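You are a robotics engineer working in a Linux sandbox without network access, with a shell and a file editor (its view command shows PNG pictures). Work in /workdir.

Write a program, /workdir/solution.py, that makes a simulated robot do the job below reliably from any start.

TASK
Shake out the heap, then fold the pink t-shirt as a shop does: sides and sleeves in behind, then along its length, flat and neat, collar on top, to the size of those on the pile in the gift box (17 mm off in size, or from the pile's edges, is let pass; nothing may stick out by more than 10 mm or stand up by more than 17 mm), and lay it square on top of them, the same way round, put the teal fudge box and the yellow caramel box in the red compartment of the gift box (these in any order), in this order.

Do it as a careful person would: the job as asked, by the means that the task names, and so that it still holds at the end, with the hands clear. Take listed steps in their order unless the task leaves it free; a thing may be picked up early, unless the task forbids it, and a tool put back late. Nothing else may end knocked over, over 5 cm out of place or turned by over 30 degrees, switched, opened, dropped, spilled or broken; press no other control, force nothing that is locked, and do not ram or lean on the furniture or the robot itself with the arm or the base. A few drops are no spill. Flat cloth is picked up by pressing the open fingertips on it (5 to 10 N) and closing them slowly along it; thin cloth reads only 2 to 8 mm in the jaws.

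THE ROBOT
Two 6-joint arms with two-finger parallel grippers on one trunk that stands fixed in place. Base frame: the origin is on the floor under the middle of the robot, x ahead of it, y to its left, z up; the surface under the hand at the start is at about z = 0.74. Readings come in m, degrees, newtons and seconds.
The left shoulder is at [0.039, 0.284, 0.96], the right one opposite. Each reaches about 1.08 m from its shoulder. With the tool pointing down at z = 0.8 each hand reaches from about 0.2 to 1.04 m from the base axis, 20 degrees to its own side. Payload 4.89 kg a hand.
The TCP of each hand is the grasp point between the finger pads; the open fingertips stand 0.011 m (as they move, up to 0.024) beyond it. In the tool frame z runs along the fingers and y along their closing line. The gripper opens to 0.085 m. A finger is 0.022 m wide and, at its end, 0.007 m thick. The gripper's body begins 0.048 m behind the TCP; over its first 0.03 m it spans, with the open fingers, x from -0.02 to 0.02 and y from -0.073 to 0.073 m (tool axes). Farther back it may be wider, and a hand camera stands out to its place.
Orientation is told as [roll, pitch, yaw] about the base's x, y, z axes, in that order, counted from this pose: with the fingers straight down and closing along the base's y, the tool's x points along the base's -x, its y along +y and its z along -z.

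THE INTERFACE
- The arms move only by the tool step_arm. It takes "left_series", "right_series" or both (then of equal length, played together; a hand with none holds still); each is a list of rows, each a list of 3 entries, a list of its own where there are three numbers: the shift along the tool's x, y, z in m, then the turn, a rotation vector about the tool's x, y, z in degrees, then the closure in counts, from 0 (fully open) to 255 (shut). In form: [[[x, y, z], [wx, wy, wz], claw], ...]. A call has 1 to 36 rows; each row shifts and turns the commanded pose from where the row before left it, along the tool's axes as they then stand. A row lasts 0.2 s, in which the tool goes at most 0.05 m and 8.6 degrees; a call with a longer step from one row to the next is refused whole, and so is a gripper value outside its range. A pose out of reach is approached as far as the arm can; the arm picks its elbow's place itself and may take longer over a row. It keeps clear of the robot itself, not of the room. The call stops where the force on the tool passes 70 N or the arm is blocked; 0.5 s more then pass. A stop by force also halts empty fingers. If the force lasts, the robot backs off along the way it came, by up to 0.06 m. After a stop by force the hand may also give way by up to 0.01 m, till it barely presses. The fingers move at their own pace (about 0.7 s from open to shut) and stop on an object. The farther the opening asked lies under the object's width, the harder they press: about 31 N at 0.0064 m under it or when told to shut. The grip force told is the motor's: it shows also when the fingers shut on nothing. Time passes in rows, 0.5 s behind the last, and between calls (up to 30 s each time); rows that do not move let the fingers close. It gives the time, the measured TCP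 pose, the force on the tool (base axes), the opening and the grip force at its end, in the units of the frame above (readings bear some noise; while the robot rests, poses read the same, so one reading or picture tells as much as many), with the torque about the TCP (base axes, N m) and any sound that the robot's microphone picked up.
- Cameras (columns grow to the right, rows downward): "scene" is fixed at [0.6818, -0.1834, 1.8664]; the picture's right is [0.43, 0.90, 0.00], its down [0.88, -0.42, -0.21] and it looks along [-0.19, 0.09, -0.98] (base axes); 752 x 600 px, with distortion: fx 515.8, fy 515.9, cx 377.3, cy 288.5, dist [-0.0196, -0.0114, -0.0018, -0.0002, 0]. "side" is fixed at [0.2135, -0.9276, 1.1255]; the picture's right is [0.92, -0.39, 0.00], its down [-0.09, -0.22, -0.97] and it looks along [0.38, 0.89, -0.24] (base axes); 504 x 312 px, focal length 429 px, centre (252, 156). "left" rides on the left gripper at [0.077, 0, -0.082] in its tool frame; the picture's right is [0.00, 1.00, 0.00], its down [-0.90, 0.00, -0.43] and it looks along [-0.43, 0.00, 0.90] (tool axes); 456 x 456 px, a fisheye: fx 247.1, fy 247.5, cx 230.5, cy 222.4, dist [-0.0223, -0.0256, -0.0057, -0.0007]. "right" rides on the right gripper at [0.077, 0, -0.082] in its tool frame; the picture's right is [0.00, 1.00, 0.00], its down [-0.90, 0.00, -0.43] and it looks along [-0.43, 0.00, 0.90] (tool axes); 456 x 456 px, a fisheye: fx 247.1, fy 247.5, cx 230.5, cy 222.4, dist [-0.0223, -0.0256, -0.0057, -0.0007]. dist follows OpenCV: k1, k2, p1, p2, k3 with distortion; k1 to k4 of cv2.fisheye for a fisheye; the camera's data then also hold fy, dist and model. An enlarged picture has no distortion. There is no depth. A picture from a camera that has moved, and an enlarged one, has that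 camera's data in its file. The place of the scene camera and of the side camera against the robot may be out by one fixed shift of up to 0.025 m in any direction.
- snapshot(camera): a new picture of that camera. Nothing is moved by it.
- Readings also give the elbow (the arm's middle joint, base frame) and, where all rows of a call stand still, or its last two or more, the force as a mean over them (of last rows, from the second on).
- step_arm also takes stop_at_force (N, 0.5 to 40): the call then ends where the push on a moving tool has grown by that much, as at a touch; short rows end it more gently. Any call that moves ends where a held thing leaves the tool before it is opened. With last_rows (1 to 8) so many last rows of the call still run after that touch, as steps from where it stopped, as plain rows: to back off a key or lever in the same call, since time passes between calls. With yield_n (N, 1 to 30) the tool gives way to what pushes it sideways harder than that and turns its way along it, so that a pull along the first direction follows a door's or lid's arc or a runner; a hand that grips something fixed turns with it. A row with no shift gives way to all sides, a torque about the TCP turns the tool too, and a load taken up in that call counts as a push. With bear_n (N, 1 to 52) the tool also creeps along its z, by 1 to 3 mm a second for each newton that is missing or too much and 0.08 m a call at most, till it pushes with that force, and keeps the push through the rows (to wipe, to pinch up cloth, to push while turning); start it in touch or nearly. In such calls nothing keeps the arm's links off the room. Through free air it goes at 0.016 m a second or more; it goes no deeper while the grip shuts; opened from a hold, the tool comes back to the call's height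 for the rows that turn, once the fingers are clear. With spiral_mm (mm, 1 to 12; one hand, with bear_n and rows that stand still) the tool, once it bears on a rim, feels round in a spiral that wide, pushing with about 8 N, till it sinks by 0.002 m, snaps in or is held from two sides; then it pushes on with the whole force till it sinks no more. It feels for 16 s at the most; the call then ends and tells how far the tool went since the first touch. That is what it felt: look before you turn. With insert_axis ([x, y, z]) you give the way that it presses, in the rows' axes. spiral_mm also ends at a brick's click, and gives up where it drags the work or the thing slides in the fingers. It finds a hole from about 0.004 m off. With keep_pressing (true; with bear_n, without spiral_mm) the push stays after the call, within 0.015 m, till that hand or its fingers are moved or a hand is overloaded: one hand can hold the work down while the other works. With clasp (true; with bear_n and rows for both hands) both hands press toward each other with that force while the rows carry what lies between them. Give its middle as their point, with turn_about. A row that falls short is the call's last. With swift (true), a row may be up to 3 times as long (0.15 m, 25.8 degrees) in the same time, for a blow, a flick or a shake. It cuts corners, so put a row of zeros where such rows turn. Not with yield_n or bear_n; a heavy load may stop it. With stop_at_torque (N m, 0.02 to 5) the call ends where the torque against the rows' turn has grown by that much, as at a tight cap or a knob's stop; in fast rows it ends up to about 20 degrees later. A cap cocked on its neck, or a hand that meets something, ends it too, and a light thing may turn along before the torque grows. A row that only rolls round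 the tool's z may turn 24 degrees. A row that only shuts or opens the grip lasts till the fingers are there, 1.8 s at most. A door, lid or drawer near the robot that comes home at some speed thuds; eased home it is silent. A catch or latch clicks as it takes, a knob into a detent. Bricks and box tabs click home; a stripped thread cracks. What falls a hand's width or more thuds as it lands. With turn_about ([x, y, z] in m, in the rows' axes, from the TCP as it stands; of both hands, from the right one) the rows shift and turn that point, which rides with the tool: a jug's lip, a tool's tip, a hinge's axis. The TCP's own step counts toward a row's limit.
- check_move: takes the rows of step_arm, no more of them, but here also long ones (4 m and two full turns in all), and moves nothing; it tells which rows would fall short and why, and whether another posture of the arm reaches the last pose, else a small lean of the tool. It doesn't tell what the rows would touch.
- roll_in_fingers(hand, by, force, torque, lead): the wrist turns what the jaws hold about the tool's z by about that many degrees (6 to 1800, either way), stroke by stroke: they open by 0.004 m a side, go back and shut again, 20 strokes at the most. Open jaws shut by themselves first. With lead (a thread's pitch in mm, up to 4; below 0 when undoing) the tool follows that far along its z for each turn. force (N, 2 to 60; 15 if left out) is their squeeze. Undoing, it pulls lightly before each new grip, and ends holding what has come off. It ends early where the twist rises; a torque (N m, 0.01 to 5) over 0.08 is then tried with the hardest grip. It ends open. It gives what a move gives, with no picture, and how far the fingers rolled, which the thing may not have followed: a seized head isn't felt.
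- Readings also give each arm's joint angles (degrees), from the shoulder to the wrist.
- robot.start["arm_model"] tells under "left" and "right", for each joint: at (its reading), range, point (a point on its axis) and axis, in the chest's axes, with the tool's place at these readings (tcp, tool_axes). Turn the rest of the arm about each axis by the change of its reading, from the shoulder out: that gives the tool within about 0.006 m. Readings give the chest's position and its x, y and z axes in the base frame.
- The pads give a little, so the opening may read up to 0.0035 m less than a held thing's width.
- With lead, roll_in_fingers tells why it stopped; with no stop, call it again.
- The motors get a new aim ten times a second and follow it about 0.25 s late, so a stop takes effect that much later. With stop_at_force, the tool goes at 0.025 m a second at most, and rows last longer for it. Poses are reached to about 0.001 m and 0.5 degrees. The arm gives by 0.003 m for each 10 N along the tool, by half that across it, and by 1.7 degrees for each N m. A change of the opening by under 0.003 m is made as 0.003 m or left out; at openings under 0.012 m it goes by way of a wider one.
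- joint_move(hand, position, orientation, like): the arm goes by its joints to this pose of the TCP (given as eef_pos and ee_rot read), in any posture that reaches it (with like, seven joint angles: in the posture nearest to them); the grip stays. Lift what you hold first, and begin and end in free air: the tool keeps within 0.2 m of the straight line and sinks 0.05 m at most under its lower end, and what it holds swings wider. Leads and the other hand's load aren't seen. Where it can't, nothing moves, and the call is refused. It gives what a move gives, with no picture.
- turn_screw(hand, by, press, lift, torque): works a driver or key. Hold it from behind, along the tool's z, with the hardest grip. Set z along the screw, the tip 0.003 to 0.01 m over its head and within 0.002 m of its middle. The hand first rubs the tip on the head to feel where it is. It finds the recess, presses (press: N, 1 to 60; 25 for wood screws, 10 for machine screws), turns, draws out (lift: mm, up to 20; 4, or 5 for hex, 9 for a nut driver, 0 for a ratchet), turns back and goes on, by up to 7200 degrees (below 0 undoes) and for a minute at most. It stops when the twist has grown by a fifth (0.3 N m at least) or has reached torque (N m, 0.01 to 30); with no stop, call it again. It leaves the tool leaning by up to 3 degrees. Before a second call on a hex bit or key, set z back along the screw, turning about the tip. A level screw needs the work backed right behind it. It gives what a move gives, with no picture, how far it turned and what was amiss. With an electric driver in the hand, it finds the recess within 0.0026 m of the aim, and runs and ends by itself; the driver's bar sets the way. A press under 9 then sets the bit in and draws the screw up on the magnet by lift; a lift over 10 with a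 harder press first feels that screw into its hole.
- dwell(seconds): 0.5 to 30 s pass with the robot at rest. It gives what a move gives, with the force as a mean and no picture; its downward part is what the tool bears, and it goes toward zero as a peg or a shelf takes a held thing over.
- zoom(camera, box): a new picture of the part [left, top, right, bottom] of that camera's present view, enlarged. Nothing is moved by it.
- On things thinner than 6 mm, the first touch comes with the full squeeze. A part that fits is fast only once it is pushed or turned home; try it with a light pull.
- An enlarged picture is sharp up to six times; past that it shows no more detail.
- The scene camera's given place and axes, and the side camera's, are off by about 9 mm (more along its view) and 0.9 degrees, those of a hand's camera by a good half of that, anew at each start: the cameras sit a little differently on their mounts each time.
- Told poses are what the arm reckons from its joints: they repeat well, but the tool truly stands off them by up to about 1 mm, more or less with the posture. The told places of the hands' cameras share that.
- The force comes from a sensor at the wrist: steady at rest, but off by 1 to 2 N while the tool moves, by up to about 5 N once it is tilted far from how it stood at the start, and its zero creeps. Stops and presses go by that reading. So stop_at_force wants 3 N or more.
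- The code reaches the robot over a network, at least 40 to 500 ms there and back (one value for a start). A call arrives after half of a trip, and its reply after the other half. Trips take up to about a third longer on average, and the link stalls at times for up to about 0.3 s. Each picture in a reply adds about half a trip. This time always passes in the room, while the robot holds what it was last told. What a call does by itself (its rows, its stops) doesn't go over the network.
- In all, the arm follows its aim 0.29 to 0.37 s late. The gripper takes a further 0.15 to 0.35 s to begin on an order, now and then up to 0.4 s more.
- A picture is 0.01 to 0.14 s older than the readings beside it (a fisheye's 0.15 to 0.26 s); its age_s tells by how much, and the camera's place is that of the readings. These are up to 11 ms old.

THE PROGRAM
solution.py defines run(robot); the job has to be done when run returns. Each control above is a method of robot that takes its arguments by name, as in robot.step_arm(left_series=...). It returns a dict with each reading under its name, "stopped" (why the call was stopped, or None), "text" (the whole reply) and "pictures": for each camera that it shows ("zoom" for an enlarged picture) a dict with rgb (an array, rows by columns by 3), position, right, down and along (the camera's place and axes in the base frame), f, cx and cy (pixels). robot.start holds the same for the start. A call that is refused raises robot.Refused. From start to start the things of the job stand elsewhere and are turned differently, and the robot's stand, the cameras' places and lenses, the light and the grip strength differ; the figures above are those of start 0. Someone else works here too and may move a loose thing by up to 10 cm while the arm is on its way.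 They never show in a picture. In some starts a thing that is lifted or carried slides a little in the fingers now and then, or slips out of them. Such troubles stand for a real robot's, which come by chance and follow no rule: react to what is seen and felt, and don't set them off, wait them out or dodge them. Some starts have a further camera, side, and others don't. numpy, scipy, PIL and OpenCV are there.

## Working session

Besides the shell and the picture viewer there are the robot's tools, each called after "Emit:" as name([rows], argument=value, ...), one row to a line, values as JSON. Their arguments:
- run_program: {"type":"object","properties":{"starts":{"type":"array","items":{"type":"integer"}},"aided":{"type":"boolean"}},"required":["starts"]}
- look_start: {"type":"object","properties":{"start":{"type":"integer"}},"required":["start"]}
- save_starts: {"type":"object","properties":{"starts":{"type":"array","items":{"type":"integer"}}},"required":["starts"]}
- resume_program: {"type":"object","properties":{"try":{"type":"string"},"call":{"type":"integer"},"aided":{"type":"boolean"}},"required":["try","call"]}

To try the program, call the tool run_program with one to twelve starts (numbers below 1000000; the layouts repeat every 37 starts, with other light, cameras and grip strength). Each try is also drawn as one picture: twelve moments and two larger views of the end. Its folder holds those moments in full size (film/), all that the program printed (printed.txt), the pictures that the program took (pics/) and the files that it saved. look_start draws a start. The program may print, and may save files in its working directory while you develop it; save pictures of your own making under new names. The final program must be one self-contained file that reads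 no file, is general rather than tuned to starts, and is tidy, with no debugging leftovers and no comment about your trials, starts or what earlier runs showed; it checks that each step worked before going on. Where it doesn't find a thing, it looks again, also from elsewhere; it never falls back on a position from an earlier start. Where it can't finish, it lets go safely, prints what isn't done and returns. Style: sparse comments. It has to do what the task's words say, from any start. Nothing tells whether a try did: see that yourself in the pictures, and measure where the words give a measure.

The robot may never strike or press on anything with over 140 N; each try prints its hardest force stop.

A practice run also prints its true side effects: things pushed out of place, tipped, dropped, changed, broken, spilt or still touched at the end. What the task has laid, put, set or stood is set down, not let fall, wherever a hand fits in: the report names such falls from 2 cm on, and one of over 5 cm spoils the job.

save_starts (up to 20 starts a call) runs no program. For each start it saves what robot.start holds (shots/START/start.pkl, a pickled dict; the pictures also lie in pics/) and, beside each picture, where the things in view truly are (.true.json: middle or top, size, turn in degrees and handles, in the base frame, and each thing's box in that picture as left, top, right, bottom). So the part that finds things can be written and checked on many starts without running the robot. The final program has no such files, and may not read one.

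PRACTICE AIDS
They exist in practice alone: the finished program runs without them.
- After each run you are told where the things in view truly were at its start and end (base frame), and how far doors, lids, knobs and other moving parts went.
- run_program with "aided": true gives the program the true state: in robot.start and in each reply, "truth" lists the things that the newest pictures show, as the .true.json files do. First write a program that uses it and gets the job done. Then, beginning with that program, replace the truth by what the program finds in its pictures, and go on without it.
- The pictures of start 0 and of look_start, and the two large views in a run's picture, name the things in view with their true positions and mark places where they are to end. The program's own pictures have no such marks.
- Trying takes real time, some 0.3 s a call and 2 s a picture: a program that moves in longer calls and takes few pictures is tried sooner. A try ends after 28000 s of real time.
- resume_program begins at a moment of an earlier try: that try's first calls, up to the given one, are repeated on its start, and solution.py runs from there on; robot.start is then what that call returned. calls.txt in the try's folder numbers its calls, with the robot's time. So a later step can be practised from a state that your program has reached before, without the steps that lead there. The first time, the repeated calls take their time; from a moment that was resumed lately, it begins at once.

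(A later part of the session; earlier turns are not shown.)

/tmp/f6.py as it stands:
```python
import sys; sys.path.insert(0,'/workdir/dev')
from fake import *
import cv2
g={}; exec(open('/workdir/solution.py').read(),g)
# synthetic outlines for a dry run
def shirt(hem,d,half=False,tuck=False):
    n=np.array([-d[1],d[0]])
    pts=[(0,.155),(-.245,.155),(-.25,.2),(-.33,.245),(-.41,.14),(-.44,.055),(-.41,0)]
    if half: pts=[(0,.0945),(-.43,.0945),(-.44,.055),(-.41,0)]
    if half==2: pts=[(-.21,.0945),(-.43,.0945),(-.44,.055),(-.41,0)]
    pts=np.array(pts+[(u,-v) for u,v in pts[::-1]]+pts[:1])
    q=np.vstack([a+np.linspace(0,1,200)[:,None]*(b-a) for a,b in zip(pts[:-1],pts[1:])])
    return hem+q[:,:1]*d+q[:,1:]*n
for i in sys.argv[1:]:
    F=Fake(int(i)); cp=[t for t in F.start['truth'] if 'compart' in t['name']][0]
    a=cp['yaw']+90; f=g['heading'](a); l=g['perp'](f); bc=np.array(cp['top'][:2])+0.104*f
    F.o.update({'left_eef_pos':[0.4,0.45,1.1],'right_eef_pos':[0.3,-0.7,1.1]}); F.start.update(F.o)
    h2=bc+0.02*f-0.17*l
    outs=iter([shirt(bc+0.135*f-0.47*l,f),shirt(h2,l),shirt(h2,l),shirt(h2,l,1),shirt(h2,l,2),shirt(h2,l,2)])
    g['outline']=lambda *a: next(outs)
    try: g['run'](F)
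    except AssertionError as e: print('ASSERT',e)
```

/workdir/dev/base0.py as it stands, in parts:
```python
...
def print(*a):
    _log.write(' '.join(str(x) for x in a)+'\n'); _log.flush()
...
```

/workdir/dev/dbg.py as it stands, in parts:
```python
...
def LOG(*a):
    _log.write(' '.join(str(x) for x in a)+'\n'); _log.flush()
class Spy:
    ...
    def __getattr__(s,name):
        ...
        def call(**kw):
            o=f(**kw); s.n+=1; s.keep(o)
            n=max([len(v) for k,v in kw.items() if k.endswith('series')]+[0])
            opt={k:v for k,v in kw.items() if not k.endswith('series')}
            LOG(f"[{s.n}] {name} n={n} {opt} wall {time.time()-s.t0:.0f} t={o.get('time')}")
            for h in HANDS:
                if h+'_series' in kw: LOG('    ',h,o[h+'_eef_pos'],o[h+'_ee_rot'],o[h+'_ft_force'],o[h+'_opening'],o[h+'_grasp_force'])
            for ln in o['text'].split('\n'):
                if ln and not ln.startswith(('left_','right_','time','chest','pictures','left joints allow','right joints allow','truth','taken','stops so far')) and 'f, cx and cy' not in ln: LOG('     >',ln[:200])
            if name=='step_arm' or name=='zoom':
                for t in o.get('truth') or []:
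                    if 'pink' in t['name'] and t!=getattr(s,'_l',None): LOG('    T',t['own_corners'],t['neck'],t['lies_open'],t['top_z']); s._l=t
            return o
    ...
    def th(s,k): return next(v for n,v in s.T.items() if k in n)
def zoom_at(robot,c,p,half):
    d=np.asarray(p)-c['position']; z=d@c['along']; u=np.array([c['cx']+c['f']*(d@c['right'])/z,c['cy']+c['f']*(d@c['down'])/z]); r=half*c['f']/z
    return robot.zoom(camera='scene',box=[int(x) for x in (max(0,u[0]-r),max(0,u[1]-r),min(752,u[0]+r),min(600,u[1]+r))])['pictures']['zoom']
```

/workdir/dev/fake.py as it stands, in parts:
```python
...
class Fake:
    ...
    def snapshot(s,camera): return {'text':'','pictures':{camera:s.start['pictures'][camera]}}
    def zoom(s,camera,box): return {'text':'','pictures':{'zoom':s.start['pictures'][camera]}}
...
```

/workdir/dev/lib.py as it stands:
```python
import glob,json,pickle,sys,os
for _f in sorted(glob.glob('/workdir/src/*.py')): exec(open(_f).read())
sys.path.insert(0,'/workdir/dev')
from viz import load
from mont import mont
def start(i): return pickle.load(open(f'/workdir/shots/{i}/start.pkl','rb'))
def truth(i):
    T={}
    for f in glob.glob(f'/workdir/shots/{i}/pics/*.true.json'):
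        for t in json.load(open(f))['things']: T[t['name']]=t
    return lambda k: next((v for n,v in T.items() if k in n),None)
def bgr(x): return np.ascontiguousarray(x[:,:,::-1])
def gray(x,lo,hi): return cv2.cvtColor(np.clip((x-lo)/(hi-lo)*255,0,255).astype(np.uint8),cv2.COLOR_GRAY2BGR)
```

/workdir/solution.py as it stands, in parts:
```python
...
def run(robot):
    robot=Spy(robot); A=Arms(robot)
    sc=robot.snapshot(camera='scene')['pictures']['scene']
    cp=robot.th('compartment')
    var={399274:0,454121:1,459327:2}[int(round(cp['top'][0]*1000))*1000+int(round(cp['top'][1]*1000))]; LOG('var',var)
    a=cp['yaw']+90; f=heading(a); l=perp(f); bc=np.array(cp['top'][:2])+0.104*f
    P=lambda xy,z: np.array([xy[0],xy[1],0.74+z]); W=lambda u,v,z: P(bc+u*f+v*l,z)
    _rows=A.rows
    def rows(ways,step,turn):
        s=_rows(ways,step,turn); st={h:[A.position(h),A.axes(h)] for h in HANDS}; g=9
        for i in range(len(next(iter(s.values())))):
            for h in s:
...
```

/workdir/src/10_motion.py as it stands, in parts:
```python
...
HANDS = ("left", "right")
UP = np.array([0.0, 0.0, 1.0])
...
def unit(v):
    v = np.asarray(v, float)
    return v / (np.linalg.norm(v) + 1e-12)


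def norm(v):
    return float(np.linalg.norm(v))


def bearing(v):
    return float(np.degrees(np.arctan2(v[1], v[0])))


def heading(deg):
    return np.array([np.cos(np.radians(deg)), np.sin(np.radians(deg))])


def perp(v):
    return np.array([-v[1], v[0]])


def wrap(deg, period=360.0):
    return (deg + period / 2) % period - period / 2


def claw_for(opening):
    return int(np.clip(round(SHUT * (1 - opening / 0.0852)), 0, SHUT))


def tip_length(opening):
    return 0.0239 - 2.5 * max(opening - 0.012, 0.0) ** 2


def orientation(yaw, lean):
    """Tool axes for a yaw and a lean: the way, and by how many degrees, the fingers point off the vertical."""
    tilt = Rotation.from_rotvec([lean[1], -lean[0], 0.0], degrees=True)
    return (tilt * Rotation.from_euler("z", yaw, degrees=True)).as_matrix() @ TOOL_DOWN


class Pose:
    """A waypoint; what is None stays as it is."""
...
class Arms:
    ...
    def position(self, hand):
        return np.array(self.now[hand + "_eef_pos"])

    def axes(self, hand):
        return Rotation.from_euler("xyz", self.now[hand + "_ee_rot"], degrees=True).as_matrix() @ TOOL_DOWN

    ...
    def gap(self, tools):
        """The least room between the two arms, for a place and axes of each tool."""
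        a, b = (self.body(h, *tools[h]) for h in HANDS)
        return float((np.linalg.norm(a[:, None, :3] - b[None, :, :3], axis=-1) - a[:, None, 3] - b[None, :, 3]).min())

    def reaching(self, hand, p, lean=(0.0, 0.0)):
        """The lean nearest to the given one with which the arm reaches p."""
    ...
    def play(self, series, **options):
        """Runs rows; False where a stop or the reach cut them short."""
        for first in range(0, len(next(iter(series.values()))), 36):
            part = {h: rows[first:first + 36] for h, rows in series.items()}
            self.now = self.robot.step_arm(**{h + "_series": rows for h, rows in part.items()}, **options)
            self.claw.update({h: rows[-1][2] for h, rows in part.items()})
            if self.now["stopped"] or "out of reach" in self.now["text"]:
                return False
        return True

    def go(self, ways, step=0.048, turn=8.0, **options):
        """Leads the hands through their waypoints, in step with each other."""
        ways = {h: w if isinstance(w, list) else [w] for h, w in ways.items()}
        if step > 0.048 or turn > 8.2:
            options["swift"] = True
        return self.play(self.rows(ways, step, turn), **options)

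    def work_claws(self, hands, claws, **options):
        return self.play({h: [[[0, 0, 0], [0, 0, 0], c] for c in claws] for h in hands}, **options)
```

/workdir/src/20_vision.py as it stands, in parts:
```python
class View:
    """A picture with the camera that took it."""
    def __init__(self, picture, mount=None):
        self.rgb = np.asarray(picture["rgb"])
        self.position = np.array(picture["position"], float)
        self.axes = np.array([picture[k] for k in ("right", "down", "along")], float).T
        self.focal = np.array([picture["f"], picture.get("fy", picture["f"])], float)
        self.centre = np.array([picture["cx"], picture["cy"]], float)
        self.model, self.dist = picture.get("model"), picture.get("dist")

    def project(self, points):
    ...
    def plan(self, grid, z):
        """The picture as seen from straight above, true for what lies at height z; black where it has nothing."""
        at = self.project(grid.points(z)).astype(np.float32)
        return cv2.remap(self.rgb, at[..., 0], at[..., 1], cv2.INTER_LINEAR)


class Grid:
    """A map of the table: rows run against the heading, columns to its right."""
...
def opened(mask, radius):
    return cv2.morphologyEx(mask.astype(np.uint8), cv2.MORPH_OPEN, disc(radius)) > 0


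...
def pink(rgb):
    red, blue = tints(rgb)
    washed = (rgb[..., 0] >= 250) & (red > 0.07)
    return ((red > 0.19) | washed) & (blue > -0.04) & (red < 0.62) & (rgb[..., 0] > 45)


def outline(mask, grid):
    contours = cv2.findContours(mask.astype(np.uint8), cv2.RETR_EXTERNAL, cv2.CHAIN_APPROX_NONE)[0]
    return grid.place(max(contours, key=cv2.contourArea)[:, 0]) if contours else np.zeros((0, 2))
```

View /workdir/dev/v.jpg

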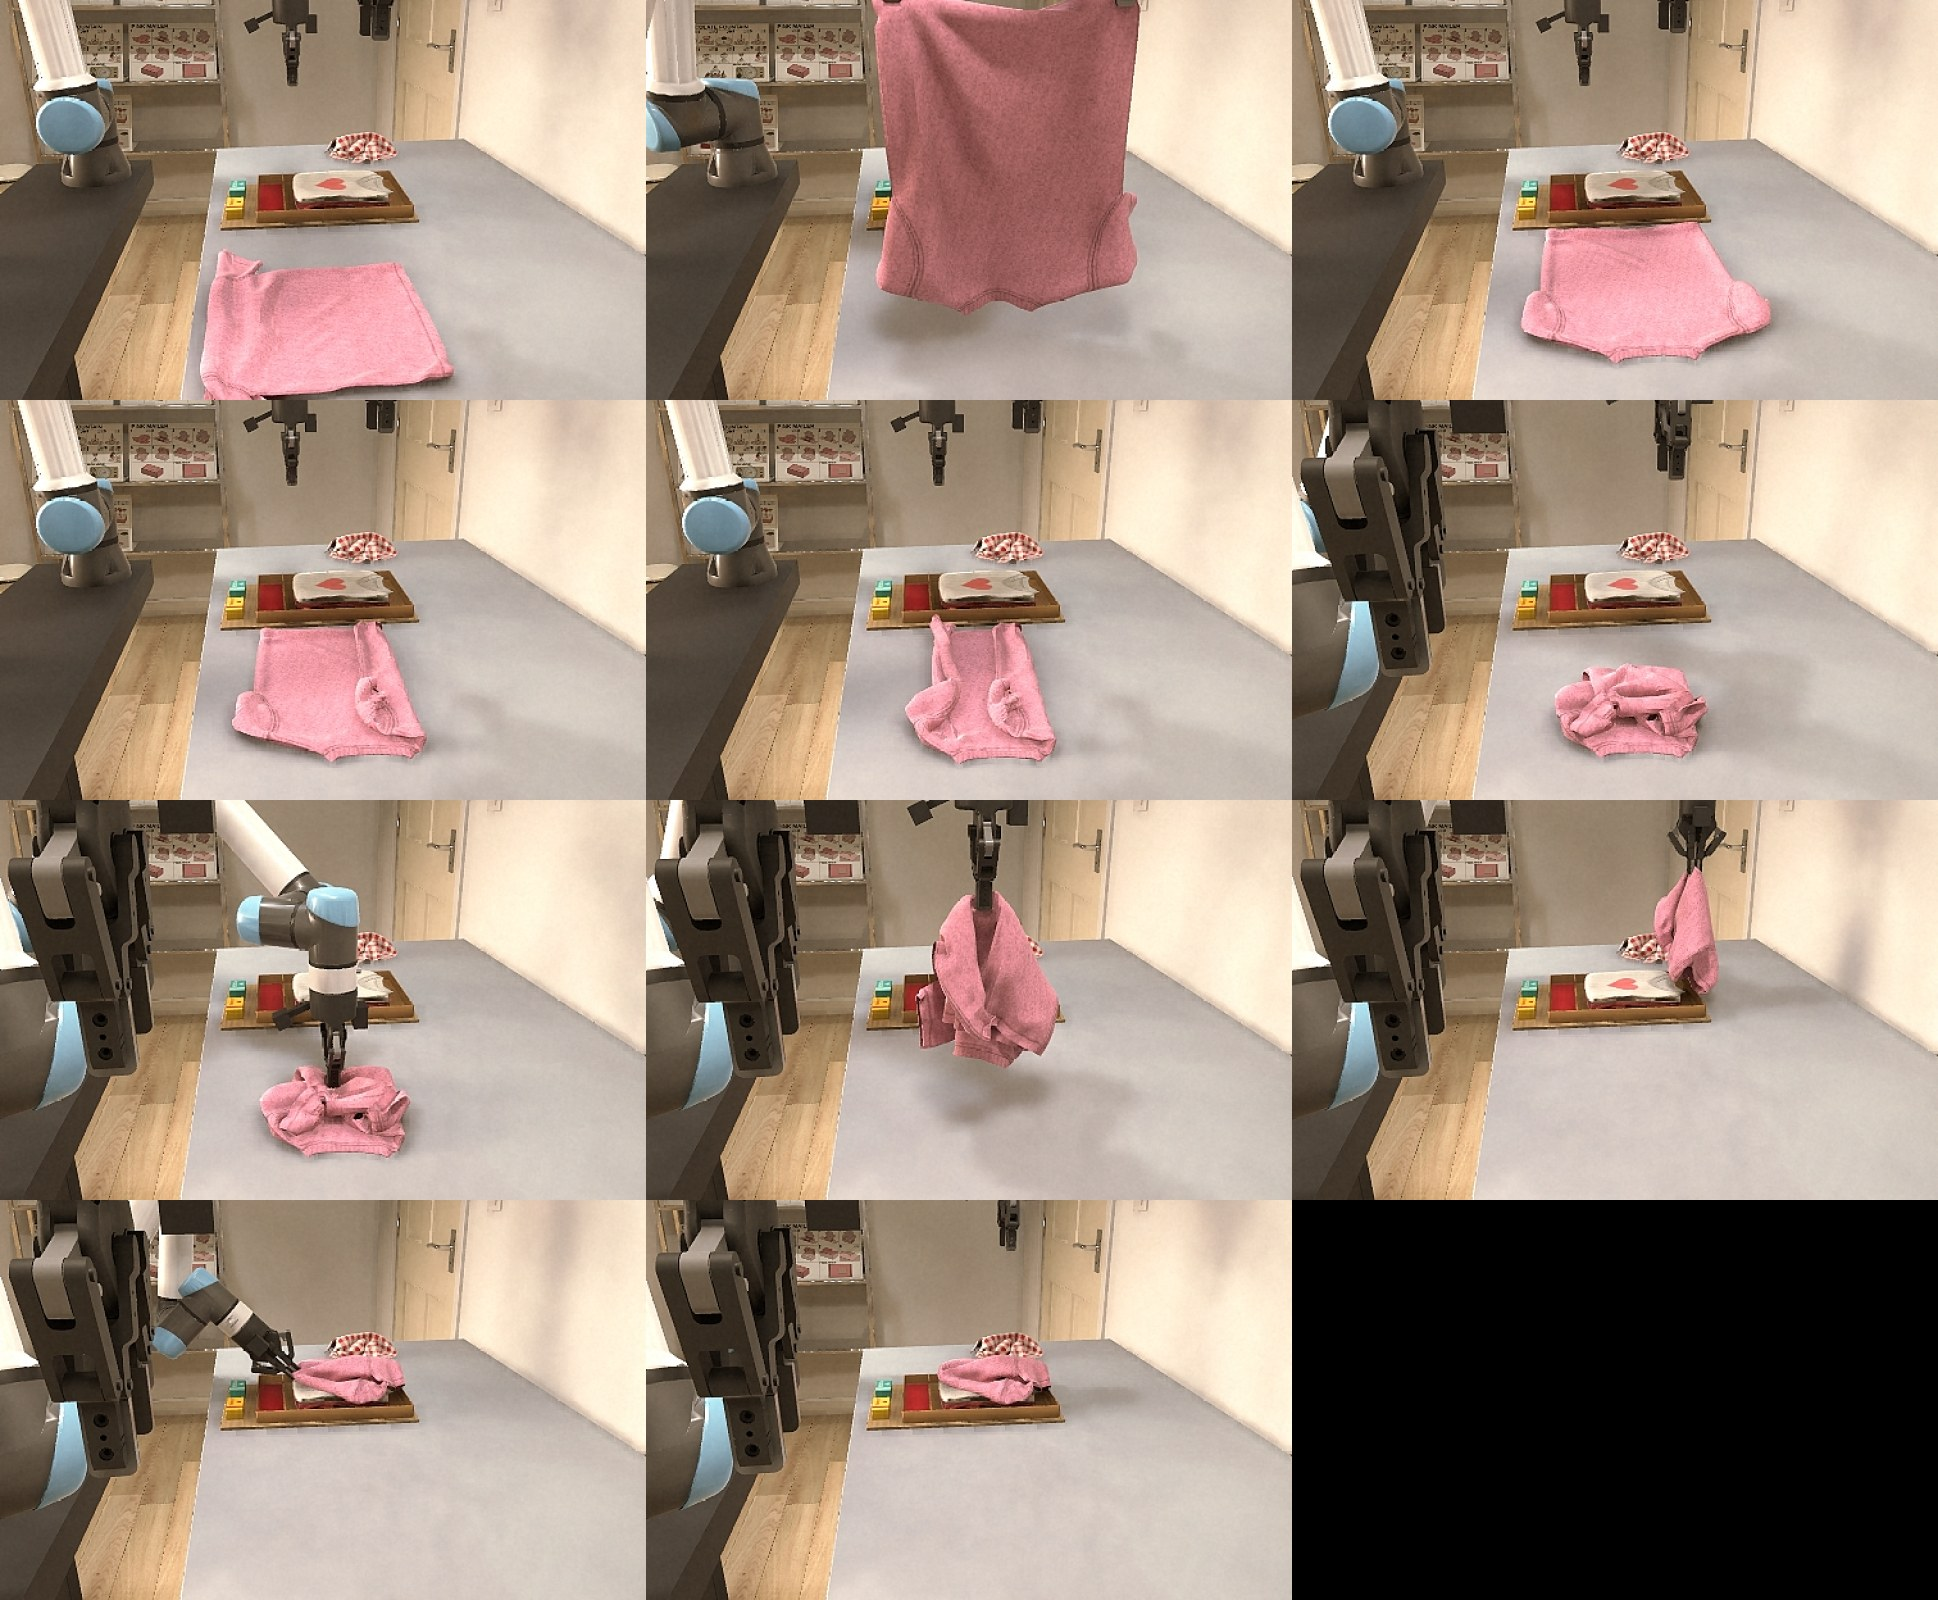

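```bash
cd /workdir; python3 - <<'EOF'
exec(open('/workdir/dev/lib.py').read())
tab={}
for i in range(20):
    T=truth(i); s=start(i); c=T('compartment'); w=T('white')
    if c and w: tab[i]=dict(cam=s['pictures']['scene']['position'].tolist(),comp={'top':c['top'],'yaw':c['yaw']},pile={'centre':w['centre'],'yaw':w['yaw']})
    else: print('missing',i)
open('dev/known.py','w').write('\nKNOWN='+repr(tab)+'\ndef which(sc): return min(KNOWN,key=lambda i: norm(np.array(KNOWN[i]["cam"])-sc["position"]))\n')
EOF
cat > dev/e7.py <<'EOF'
def run(robot):
    robot=Spy(robot); A=Arms(robot); sc=robot.start['pictures']['scene']; sd=robot.start['pictures'].get('side')
    idx=which(sc); K=KNOWN[idx]; cp=K['comp']
    var={1:0,7:1,5:2,9:3,19:4,11:5}[idx]; LOG('var',var)
    a=cp['yaw']+90; f=heading(a); l=perp(f); bc=np.array(cp['top'][:2])+0.104*f; Z=(0,0)
    P=lambda xy,z: np.array([xy[0],xy[1],0.74+z]); C=lambda u,v: bc+u*f+v*l; W=lambda u,v,z: P(C(u,v),z)
    _rows=A.rows
    def rows(ways,step,turn):
        s=_rows(ways,step,turn); st={h:[A.position(h),A.axes(h)] for h in HANDS}; g=9
        for i in range(len(next(iter(s.values())))):
            for h in s:
                st[h]=[st[h][0]+st[h][1]@s[h][i][0],st[h][1]@Rotation.from_rotvec(s[h][i][1],degrees=True).as_matrix()]
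            g=min(g,A.gap(st))
        LOG('  gap',round(g,3)); assert g>-0.01; return s
    A.rows=rows
    def tip(xy,z,yaw,lean,op=0.004):
        ax=orientation(yaw,lean); return P(xy,z+0.011*abs(ax[2,0])+(op/2+0.005)*abs(ax[2,1]))-tip_length(op)*ax[:,2]
    def pinch(g,op=0.04,z=0.003,claws=(255,),n=7,high=0.1):
        ways={}
        for h,(xy,yaw,lean) in g.items():
            lean=A.reaching(h,P(xy,0.03),lean); tp=lambda z: tip(xy,z,yaw,lean,op)
            ways[h]=[Pose(tp(high),yaw,lean,claw_for(op)),Pose(tp(z+0.03)),Pose(tp(z+0.008)),Pose(tp(z))]
        A.go({h:w[0] for h,w in ways.items()},step=0.09,turn=18); A.go({h:w[1:] for h,w in ways.items()}); A.work_claws(list(g),list(claws),bear_n=n)
    seq=lambda hs:{h:[x[h] for x in hs] for h in hs[0]}
    def extra_views(p,half):
        for name,c in (('scene',sc),('side',sd)):
            v=View(c); u=v.project(p); r=half*c['f']/norm(p-v.position); H,Wd=v.rgb.shape[:2]; ry=r*(0.6 if name=='side' else 0.9)
            box=[int(x) for x in (max(0,u[0]-r),max(0,u[1]-ry),min(Wd,u[0]+r),min(H,u[1]+ry))]
            if box[2]-box[0]>30 and box[3]-box[1]>30:
                cv2.imwrite(f'{name}_{robot.n:03d}.png',robot.zoom(camera=name,box=box)['pictures']['zoom']['rgb'][:,:,::-1])
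    def look(c,name,ways=None,hand='right',z=0.745,h=0.42,half=0.3,box=[70,0,390,320]):
        w=ways or {k:[] for k in HANDS}
        if hand=='right':
            w['right'].append(Pose(P(c+0.04*f,h),a,Z,0)); w['left'].append(Pose(W(-0.05,0.0,0.3),a,Z))
        else:
            w['left'].append(Pose(P(c+0.04*f,h),a,Z,0)); w['right'].append(Pose([0.45,-0.55,1.1],0,Z))
        A.go(w,step=0.09,turn=18)
        v=View(robot.zoom(camera=hand,box=box)['pictures']['zoom']); g=Grid(c,half+0.03,0.001,a); im=v.plan(g,z)
        o=outline(opened(pink(im),2),g); cv2.imwrite(f'plan_{name}.png',im[:,:,::-1]); extra_views(np.append(c,z),half)
        return o
    def release(op=0.04,back=0.03):
        return {h:[Pose(claw=claw_for(op)),Pose(A.position(h)-back*A.axes(h)[:,2]),Pose(A.position(h)-back*A.axes(h)[:,2]+0.1*UP)] for h in HANDS}
    far=lambda o,d:o[np.argmax(o@d)]
    near_yaw=lambda y,to: to+wrap(y-to,180)
    # 1: one cuff
    T=robot.th('pink')
    cA=np.array(T['own_corners'][2][:2]); cB=np.array(T['own_corners'][3][:2]); ab=bearing(cA-cB)
    dA=heading(ab-38.3-120); side=heading(ab-38.3+152)
    pinch({'right':(cA+0.012*dA-0.005*side,wrap(bearing(dA)+180),Z)},high=0.14)
    top=W(0.08,-0.38,0.62); p0=A.position('right')
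    A.go({'right':[Pose(p0+0.2*UP),Pose(top,a-90,Z),Pose(top-0.1*UP),Pose(top),Pose(top-0.1*UP),Pose(top),Pose(top-0.1*UP),Pose(top),Pose(),Pose()],'left':[Pose(W(-0.05,0.1,0.3),a)]},turn=14,step=0.101)
    A.go({'right':[Pose(W(0.08,-0.25,0.6)),Pose(W(0.07,-0.28,0.48)),Pose(W(0.02,-0.66,0.08)),Pose(W(0.02,-0.72,0.05))]})
    A.go({'left':Pose(W(0.08,-0.25,0.33),a,Z,0)},step=0.09); robot.zoom(camera='left',box=[70,0,390,320])
    zoom_at(robot,sc,W(0.05,-0.47,0),0.3); T=robot.th('pink')
    cB=np.array(T['own_corners'][3][:2]); d=unit(np.array(T['neck'][:2])-cB)
    pinch({'left':(cB+0.002*d,bearing(d),Z)})
    # 2: both cuffs
    pl,pr=A.position('left'),A.position('right')
    hold=lambda u,z,s:({'left':Pose(W(u,-0.45+s,z),a-90,Z),'right':Pose(W(u,-0.45-s,z),a-90,Z)})
    A.go(seq([{'left':Pose(pl+0.15*UP),'right':Pose(pr+0.15*UP)},hold(0.02,0.47,0.2)]),step=0.06)
    A.go(hold(0.02,0.47,0.27),stop_at_force=3)
    s=norm(A.position('left')-A.position('right'))/2-0.006; LOG('span',2*s)
    A.go(seq([hold(0.02,0.39,s),hold(0.02,0.49,s),hold(0.02,0.39,s),hold(0.02,0.49,s),hold(0.02,0.49,s)]),step=0.11)
    if var==5: A.go(seq([hold(0.26,0.45,s),hold(0.24,0.38,s),hold(-0.1,0.06,s),hold(-0.17,0.03,s)]))
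    else: A.go(seq([hold(-0.14,0.42,s),hold(-0.14,0.36,s),hold(0.17,0.06,s),hold(0.21,0.03,s)]))
    o=look(C(0.03,-0.45),'a',release())
    # 3: hem
    d=f if var==5 else -f
    cl,cr=far(o,d+l),far(o,d-l); n=unit(cl-cr); e=-perp(n); d=e if var==5 else -e; b=bearing(e); LOG('hem',cl,cr,norm(cl-cr))
    g={'left':(cl-0.015*d-0.018*n,b-90,Z),'right':(cr-0.015*d+0.018*n,b-90,Z)}
    pinch(g)
    s=norm(g['left'][0]-g['right'][0])/2+0.001
    def hold(c,z,ang,tilt=0):
        n=perp(heading(ang)); ln=-tilt*heading(ang)
        return {'left':Pose(P(c+s*n,z),ang-90,ln),'right':Pose(P(c-s*n,z),ang-90,Z)}
    mid=(g['left'][0]+g['right'][0])/2
    if var==5:
        A.go(seq([hold(mid+0.01*d,0.06,b),hold(mid+0.2*f,0.06,a),hold(mid+0.21*f,0.032,a)]))
        look(C(0.12,-0.45),'b',release()); return
    t1=35
    A.go(seq([hold(mid-0.1*d,0.2,b),hold(C(0.02,-0.47),0.5,b),hold(C(0.02,-0.47),0.48,a+45,t1/2),hold(C(0.02,-0.52),0.48,a+90,t1)]),step=0.07,turn=12)
    robot.snapshot(camera='side')
    A.go(seq([hold(C(0.02,-0.58),0.46,a+90,t1),hold(C(0.02,-0.56),0.41,a+90,t1),hold(C(0.02,-0.25),0.09,a+90,10),hold(C(0.02,-0.185),0.03,a+90,0)]))
    o=look(C(0.02,-0.40),'b',release())
    def frame(o):
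        d,n=l,-f; cn,cf=far(o,d+n),far(o,d-n); n=unit(cn-cf); d=-perp(n); hem=(cn+cf)/2
        q=np.c_[(o-hem)@d,(o-hem)@n]
        fits=[np.polyfit(q[m,0],q[m,1],1) for m in ((q[:,0]<-0.02)&(q[:,0]>-0.21)&(q[:,1]*sg>0.1) for sg in (1,-1))]
        k=np.mean(fits,0); hem=hem+k[1]*n; d=unit(d+k[0]*n); n=perp(d)
        LOG('flat',cn,cf,norm(cn-cf),'L',-q[:,0].min(),'fits',fits,'tips',q[np.argmax(q[:,1])],q[np.argmin(q[:,1])]); return hem,d,n
    hem,d,n=frame(o); b=bearing(d)
    S=lambda u,v:hem+u*d+v*n
    half=[0.089,0.089,0.092,0.087,0.089][var]
    for sg in (-1,1):
        out=sg*n
        if sg==1: o=look(C(0.02,-0.40),'c',w)
        hc=far(o,d+out); ct=far(o,out); ext=(ct-hem)@out
        ph=hc-0.022*d-0.014*out; ps=ct-0.02*out
        yaws=[near_yaw(b,a+70),near_yaw(b,a-70)]; l1=[0,40,40,25,45][var]*out; extra=0.016
        if ext<0.21:
            T=robot.th('pink'); cs=[np.array(c[:2]) for c in T['own_corners'][2:]]; c=max(cs,key=lambda c:(c-hem)@out); LOG('sleeve in',ext,T['own_corners'])
            pinch({'right':(c+0.005*out,yaws[1],Z)},z=0.012,n=4)
            A.go({'right':[Pose(P(c+0.03*out,0.08)),Pose(P(S(-0.32,sg*0.18),0.08)),Pose(P(S(-0.325,sg*0.215),0.03))]})
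            o=look(C(0.02,-0.40),'b%d'%sg,release()); ct=far(o,out); ps=ct-0.02*out; hc=far(o,d+out); ph=hc-0.022*d-0.014*out
        pinch({'left':(ph,yaws[0],Z),'right':(ps,yaws[1],Z)})
        w={}
        for h,p,y in (('left',ph,yaws[0]),('right',ps,yaws[1])):
            V=(p-hem)@out; D=V-half; De=D-extra-0.004; base=p-D*out; w[h]=[]
            for t in np.linspace(0,1,9)[1:]:
                R=D+(De-D)*min(1,3*t); ln=l1*t; ze=0.008 if h=='left' else (0.01 if sg==-1 else 0.02)
                w[h].append(Pose(tip(base+R*np.cos(t*np.pi)*out,(0.8*R if h=='right' else R)*np.sin(t*np.pi)+0.004*(1-t)+ze*t,y,ln),y,ln))
        A.go(w,step=0.04); extra_views(P(S(-0.2,0),0),0.3)
        w=release(0.035)
    o=look(C(0.02,-0.40),'d',w)
    if var in(2,4):
        for u in (-0.02,-0.12,-0.21):
            ps={'left':(S(u,0.078),b-90,-15*n),'right':(S(u,-0.078),b+90,15*n)}
            A.go({h:[Pose(tip(p,0.05,y,ln),y,ln,255)] for h,(p,y,ln) in ps.items()},step=0.09,turn=18)
            A.go({h:[Pose(tip(p,0.02,y,ln)),Pose(tip(p,0.006,y,ln)),Pose(tip(p,0.003,y,ln)),Pose(),Pose(),Pose()] for h,(p,y,ln) in ps.items()})
            A.go({h:[Pose(tip(p,0.05,y,ln))] for h,(p,y,ln) in ps.items()})
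        o=look(C(0.02,-0.40),'d2',{h:[Pose(A.position(h)+0.1*UP)] for h in HANDS})
    q=np.c_[(o-hem)@d,(o-hem)@n]
    for u in (-0.02,-0.1,-0.2,-0.3,-0.38):
        m=abs(q[:,0]-u)<0.004; LOG('width at',u,q[m,1].min().round(3),q[m,1].max().round(3))
    e=q[abs(q[:,1])<0.08,0].max(); L=e-q[:,0].min(); LOG('L',L,e)
    inn=[0.016,0.016,0.026,0.02,0.016][var]; v=0.06
    g={'left':(S(e-inn,v),b-90,-20*n),'right':(S(e-inn,-v),b+90,20*n)}
    pinch(g,z=0.006,n=10,op=0.045)
    D=L-0.229-inn+0.005; w={}; l1=[0,30,30,30,40][var]
    for h,(p,y,ln) in g.items():
        base=p-D*d; w[h]=[]
        for t in np.linspace(0,1,11)[1:]:
            R=D-0.028*min(1,2*t); l2=ln+l1*t*d*(1 if h=='right' else 0.0)
            w[h].append(Pose(tip(base+R*np.cos(t*np.pi)*d,0.7*R*np.sin(t*np.pi)+0.008+0.012*t,y,l2),y,l2))
    A.go(w,step=0.045); extra_views(P(S(-0.3,0),0),0.2)
    o=look(S(-0.32,0)+0.04*l,'e',release(),'left',z=0.755,h=0.33,half=0.2)
    q=np.c_[(o-hem)@d,(o-hem)@n]; e=q[:,0].max(); m=(q[:,0]>e-0.08)&(q[:,0]<e-0.03); vc=(q[m,1].min()+q[m,1].max())/2
    LOG('bundle',q.min(0),q.max(0),'fold end',q[m,1].min(),q[m,1].max()); v=[0.065,0.06,0.07,0.065,0.055][var]
    es=[q[abs(q[:,1]-vc-sg*v)<0.01,0].max() for sg in (1,-1)]; op=[0.05,0.06,0.05,0.06,0.05][var]; inn=op/2-0.006
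    g={'left':(S(es[0]-inn,vc+v),b-90,-15*n),'right':(S(es[1]-inn,vc-v),b+90,15*n)}
    pinch(g,op=op,z=0.008,n=[10,15,15,10,10][var])
    mid=(g['left'][0]+g['right'][0])/2; s=v+0.002
    def hold(c,z,ang,fw=0):
        n=perp(heading(ang)); r={}
        for h,sg in (('left',1),('right',-1)):
            ln=-15*sg*n+fw*heading(ang); y=ang-90*sg; r[h]=Pose(tip(c+sg*s*n,z,y,ln),y,ln)
        return r
    pile=np.array(K['pile']['centre'][:2]); pa=K['pile']['yaw']+90; Q=lambda u:pile+u*heading(pa)
    A.go(seq([hold(mid-0.04*d,0.08,b),hold(mid-0.12*d,0.24,b),hold(mid-0.1*d,0.31,b)])); extra_views(P(mid-0.1*d,0.18),0.25)
    A.go(seq([hold((mid+Q(0.1))/2,0.33,(b+pa)/2),hold(Q(0.125),0.32,pa),hold(Q(0.13),0.29,pa),hold(Q(0.13),0.29,pa)])); extra_views(P(Q(0.1),0.18),0.25)
    fw=[0,30,30,30,30][var]
    A.go(seq([hold(Q(0.11),0.25,pa),hold(Q(-0.04),0.11,pa,fw*0.7),hold(Q(-0.092),0.066,pa,fw)]),step=0.035); extra_views(P(Q(0),0.08),0.2)
    w=release(0.035,0.035); w['right'].append(Pose(W(0,-0.3,0.3),a,Z)); w['left'].append(Pose())
    look(pile,'f',w,'left',z=0.81,h=0.33,half=0.2)
    LOG(robot.th('pink'))
EOF
cat src/10_motion.py src/20_vision.py dev/dbg.py dev/known.py dev/e7.py > solution.py
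sed -i 's/^    F.o.update.*$//; s/shirt(bc+0.135\*f-0.47\*l,f),shirt(h2,l),shirt(h2,l),/shirt(bc+(0.15 if i=="11" else -0.12)*f-0.45*l,f if i=="11" else -f),shirt(h2,l),shirt(h2,l),/; s/shirt(h2,l,1),shirt(h2,l,2)/*[shirt(h2,l,1)]*(2 if i in("5","19") else 1),shirt(h2,l,2)/' /tmp/f6.py
cd /tmp; for i in 1 7 5 9 19 11; do python3 f6.py $i; grep -E "gap|var|^\[.*step" log.txt | sed -E "s/step_arm//; s/\{.*t=/t/; s/  gap /g/" | paste -sd' ' | sed -E 's/\[[0-9]+\] +//g'; done
```

```text
missing 2
missing 10
ASSERT 
var 0 g0.363 n=4 t1.8 g0.434 n=5 t3.8 n=1 t5.0 g0.353 n=20 t10.0 g0.251 n=20 t15.0 g0.36 n=5 t17.0 g-0.019
ASSERT 
var 1 g0.404 n=4 t1.8 g0.452 n=5 t3.8 n=1 t5.0 g0.354 n=20 t10.0 g0.258 n=20 t15.0 g0.381 n=5 t17.0 g-0.0 n=6 t19.2 g-0.015
var 2 g0.329 n=5 t2.0 g0.363 n=5 t4.0 n=1 t5.2 g0.355 n=23 t10.8 g0.25 n=20 t15.8 g0.342 n=5 t17.8 g0.082 n=5 t19.8 g0.066 n=4 t21.6 n=1 t22.8 g0.044 n=25 t28.8 g0.322 n=2 t30.2 g0.354 n=5 t32.2 g0.294 n=17 t36.6 g0.332 n=9 t39.4 g0.126 n=5 t41.4 g0.126 n=4 t43.2 n=1 t44.4 g0.088 n=18 t49.0 g0.068 n=16 t53.2 g0.085 n=8 t55.8 g0.123 n=5 t57.8 g0.123 n=4 t59.6 n=1 t60.8 g0.114 n=14 t64.6 g0.124 n=10 t67.6 g0.123 n=5 t69.6 g0.123 n=4 t71.4 n=1 t72.6 g0.116 n=14 t76.4 g0.124 n=10 t79.4 g0.1 n=11 t82.6 g0.104 n=6 t84.8 g0.104 n=1 t86.0 g0.097 n=2 t87.4 g0.097 n=6 t89.6 g0.097 n=1 t90.8 g0.092 n=2 t92.2 g0.092 n=6 t94.4 g0.092 n=1 t95.6 g0.084 n=13 t99.2 g0.092 n=11 t102.4 g0.094 n=4 t104.2 n=1 t105.4 g0.053 n=17 t109.8 g0.035 n=15 t113.8 g0.032 n=10 t116.8 g0.074 n=4 t118.6 n=1 t119.8 g0.071 n=8 t122.4 g0.066 n=16 t126.6 g0.108 n=12 t130.0 g0.108 n=16 t134.2
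ASSERT 
var 3 g0.334 n=5 t2.0 g0.401 n=5 t4.0 n=1 t5.2 g0.353 n=19 t10.0 g0.252 n=20 t15.0 g0.362 n=5 t17.0 g0.022 n=5 t19.0 g-0.028
var 4 g0.327 n=5 t2.0 g0.445 n=5 t4.0 n=1 t5.2 g0.352 n=23 t10.8 g0.253 n=20 t15.8 g0.357 n=5 t17.8 g0.052 n=6 t20.0 g0.047 n=4 t21.8 n=1 t23.0 g0.021 n=25 t29.0 g0.322 n=2 t30.4 g0.38 n=5 t32.4 g0.367 n=17 t36.8 g0.332 n=9 t39.6 g0.126 n=5 t41.6 g0.126 n=4 t43.4 n=1 t44.6 g0.11 n=18 t49.2 g0.089 n=16 t53.4 g0.089 n=8 t56.0 g0.123 n=5 t58.0 g0.123 n=4 t59.8 n=1 t61.0 g0.114 n=15 t65.0 g0.123 n=10 t68.0 g0.123 n=5 t70.0 g0.123 n=4 t71.8 n=1 t73.0 g0.115 n=14 t76.8 g0.124 n=10 t79.8 g0.105 n=11 t83.0 g0.108 n=6 t85.2 g0.108 n=1 t86.4 g0.101 n=2 t87.8 g0.101 n=6 t90.0 g0.101 n=1 t91.2 g0.095 n=1 t92.4 g0.095 n=6 t94.6 g0.095 n=1 t95.8 g0.089 n=13 t99.4 g0.092 n=11 t102.6 g0.094 n=4 t104.4 n=1 t105.6 g0.07 n=18 t110.2 g0.054 n=15 t114.2 g0.031 n=10 t117.2 g0.048 n=4 t119.0 n=1 t120.2 g0.048 n=8 t122.8 g0.044 n=16 t127.0 g0.078 n=12 t130.4 g0.078 n=17 t134.8
ASSERT 
var 5 g0.41 n=4 t1.8 g0.449 n=5 t3.8 n=1 t5.0 g0.351 n=19 t9.8 g0.249 n=20 t14.8 g0.352 n=5 t16.8 g-0.0 n=5 t18.8 g-0.018
```

```bash
cd /tmp; python3 - <<'EOF'
s=open('f6.py').read()
s=s.replace("    try: g['run']","""    T0=[t for t in F.start['truth'] if 'pink' in t['name']][0]; T1=dict(T0); T1['own_corners']=[[0]*3]*3+[list(bc+0.1*f-0.27*l)+[0]]; T1['neck']=list(bc-0.03*f-0.48*l)+[0]
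    ts=iter([T0,T1,T1,T1]); g['Spy'].th=lambda s,k: next(ts)
    try: g['run']""")
open('f6.py','w').write(s)
EOF
for i in 1 7 5 9 19 11; do python3 f6.py $i; grep -E "gap|var|^\[.*step" log.txt | sed -E "s/step_arm//; s/\{.*t=/t/; s/  gap /g/" | paste -sd' ' | sed -E 's/\[[0-9]+\] +//g; s/ t[0-9.]+//g'; done
```

```text
var 0 g0.363 n=4 g0.434 n=5 n=1 g0.353 n=20 g0.251 n=20 g0.36 n=5 g0.319 n=7 g0.313 n=4 n=1 g0.252 n=9 g0.322 n=2 g0.38 n=5 g0.352 n=17 g0.332 n=9 g0.126 n=5 g0.126 n=4 n=1 g0.052 n=18 g0.055 n=16 g0.076 n=8 g0.123 n=5 g0.123 n=4 n=1 g0.114 n=14 g0.123 n=9 g0.123 n=5 g0.123 n=4 n=1 g0.115 n=14 g0.124 n=9 g0.092 n=11 g0.094 n=4 n=1 g0.083 n=18 g0.01 n=14 g0.006 n=11 g0.062 n=4 n=1 g0.043 n=8 g0.053 n=16 g0.1 n=10 g0.1 n=16
var 1 g0.404 n=4 g0.452 n=5 n=1 g0.354 n=20 g0.258 n=20 g0.381 n=5 g0.325 n=7 g0.321 n=4 n=1 g0.252 n=9 g0.322 n=2 g0.38 n=5 g0.38 n=17 g0.332 n=9 g0.126 n=5 g0.126 n=4 n=1 g0.082 n=18 g0.079 n=16 g0.083 n=8 g0.123 n=5 g0.123 n=4 n=1 g0.114 n=15 g0.123 n=10 g0.123 n=5 g0.123 n=4 n=1 g0.115 n=14 g0.124 n=10 g0.092 n=11 g0.094 n=4 n=1 g0.095 n=18 g0.055 n=15 g0.021 n=10 g0.053 n=4 n=1 g0.055 n=8 g0.05 n=17 g0.088 n=12 g0.088 n=17
var 2 g0.329 n=5 g0.363 n=5 n=1 g0.355 n=23 g0.25 n=20 g0.342 n=5 g0.314 n=7 g0.309 n=4 n=1 g0.252 n=9 g0.322 n=2 g0.354 n=5 g0.294 n=17 g0.332 n=9 g0.126 n=5 g0.126 n=4 n=1 g0.088 n=18 g0.068 n=16 g0.085 n=8 g0.123 n=5 g0.123 n=4 n=1 g0.114 n=14 g0.124 n=10 g0.123 n=5 g0.123 n=4 n=1 g0.116 n=14 g0.124 n=10 g0.1 n=11 g0.104 n=6 g0.104 n=1 g0.097 n=2 g0.097 n=6 g0.097 n=1 g0.092 n=2 g0.092 n=6 g0.092 n=1 g0.084 n=13 g0.092 n=11 g0.094 n=4 n=1 g0.053 n=17 g0.035 n=15 g0.032 n=10 g0.074 n=4 n=1 g0.071 n=8 g0.066 n=16 g0.108 n=12 g0.108 n=16
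var 3 g0.334 n=5 g0.401 n=5 n=1 g0.353 n=19 g0.252 n=20 g0.362 n=5 g0.319 n=7 g0.313 n=4 n=1 g0.252 n=9 g0.322 n=2 g0.375 n=5 g0.357 n=17 g0.332 n=9 g0.126 n=5 g0.126 n=4 n=1 g0.061 n=18 g0.062 n=16 g0.078 n=8 g0.123 n=5 g0.123 n=4 n=1 g0.114 n=15 g0.123 n=10 g0.123 n=5 g0.123 n=4 n=1 g0.115 n=14 g0.124 n=10 g0.092 n=11 g0.094 n=4 n=1 g0.095 n=18 g0.042 n=15 g0.007 n=10 g0.06 n=4 n=1 g0.05 n=8 g0.053 n=16 g0.098 n=12 g0.098 n=16
var 4 g0.327 n=5 g0.445 n=5 n=1 g0.352 n=23 g0.253 n=20 g0.357 n=5 g0.314 n=7 g0.309 n=4 n=1 g0.252 n=9 g0.322 n=2 g0.38 n=5 g0.367 n=17 g0.332 n=9 g0.126 n=5 g0.126 n=4 n=1 g0.11 n=18 g0.089 n=16 g0.089 n=8 g0.123 n=5 g0.123 n=4 n=1 g0.114 n=15 g0.123 n=10 g0.123 n=5 g0.123 n=4 n=1 g0.115 n=14 g0.124 n=10 g0.105 n=11 g0.108 n=6 g0.108 n=1 g0.101 n=2 g0.101 n=6 g0.101 n=1 g0.095 n=1 g0.095 n=6 g0.095 n=1 g0.089 n=13 g0.092 n=11 g0.094 n=4 n=1 g0.07 n=18 g0.054 n=15 g0.031 n=10 g0.048 n=4 n=1 g0.048 n=8 g0.044 n=16 g0.078 n=12 g0.078 n=17
var 5 g0.41 n=4 g0.449 n=5 n=1 g0.351 n=19 g0.249 n=20 g0.352 n=5 g0.318 n=7 g0.313 n=4 n=1 g0.252 n=9 g0.322 n=2 g0.38 n=5 g0.318 n=20 g0.315 n=9 g0.126 n=5 g0.126 n=4 n=1 g0.128 n=6 g0.13 n=10
```

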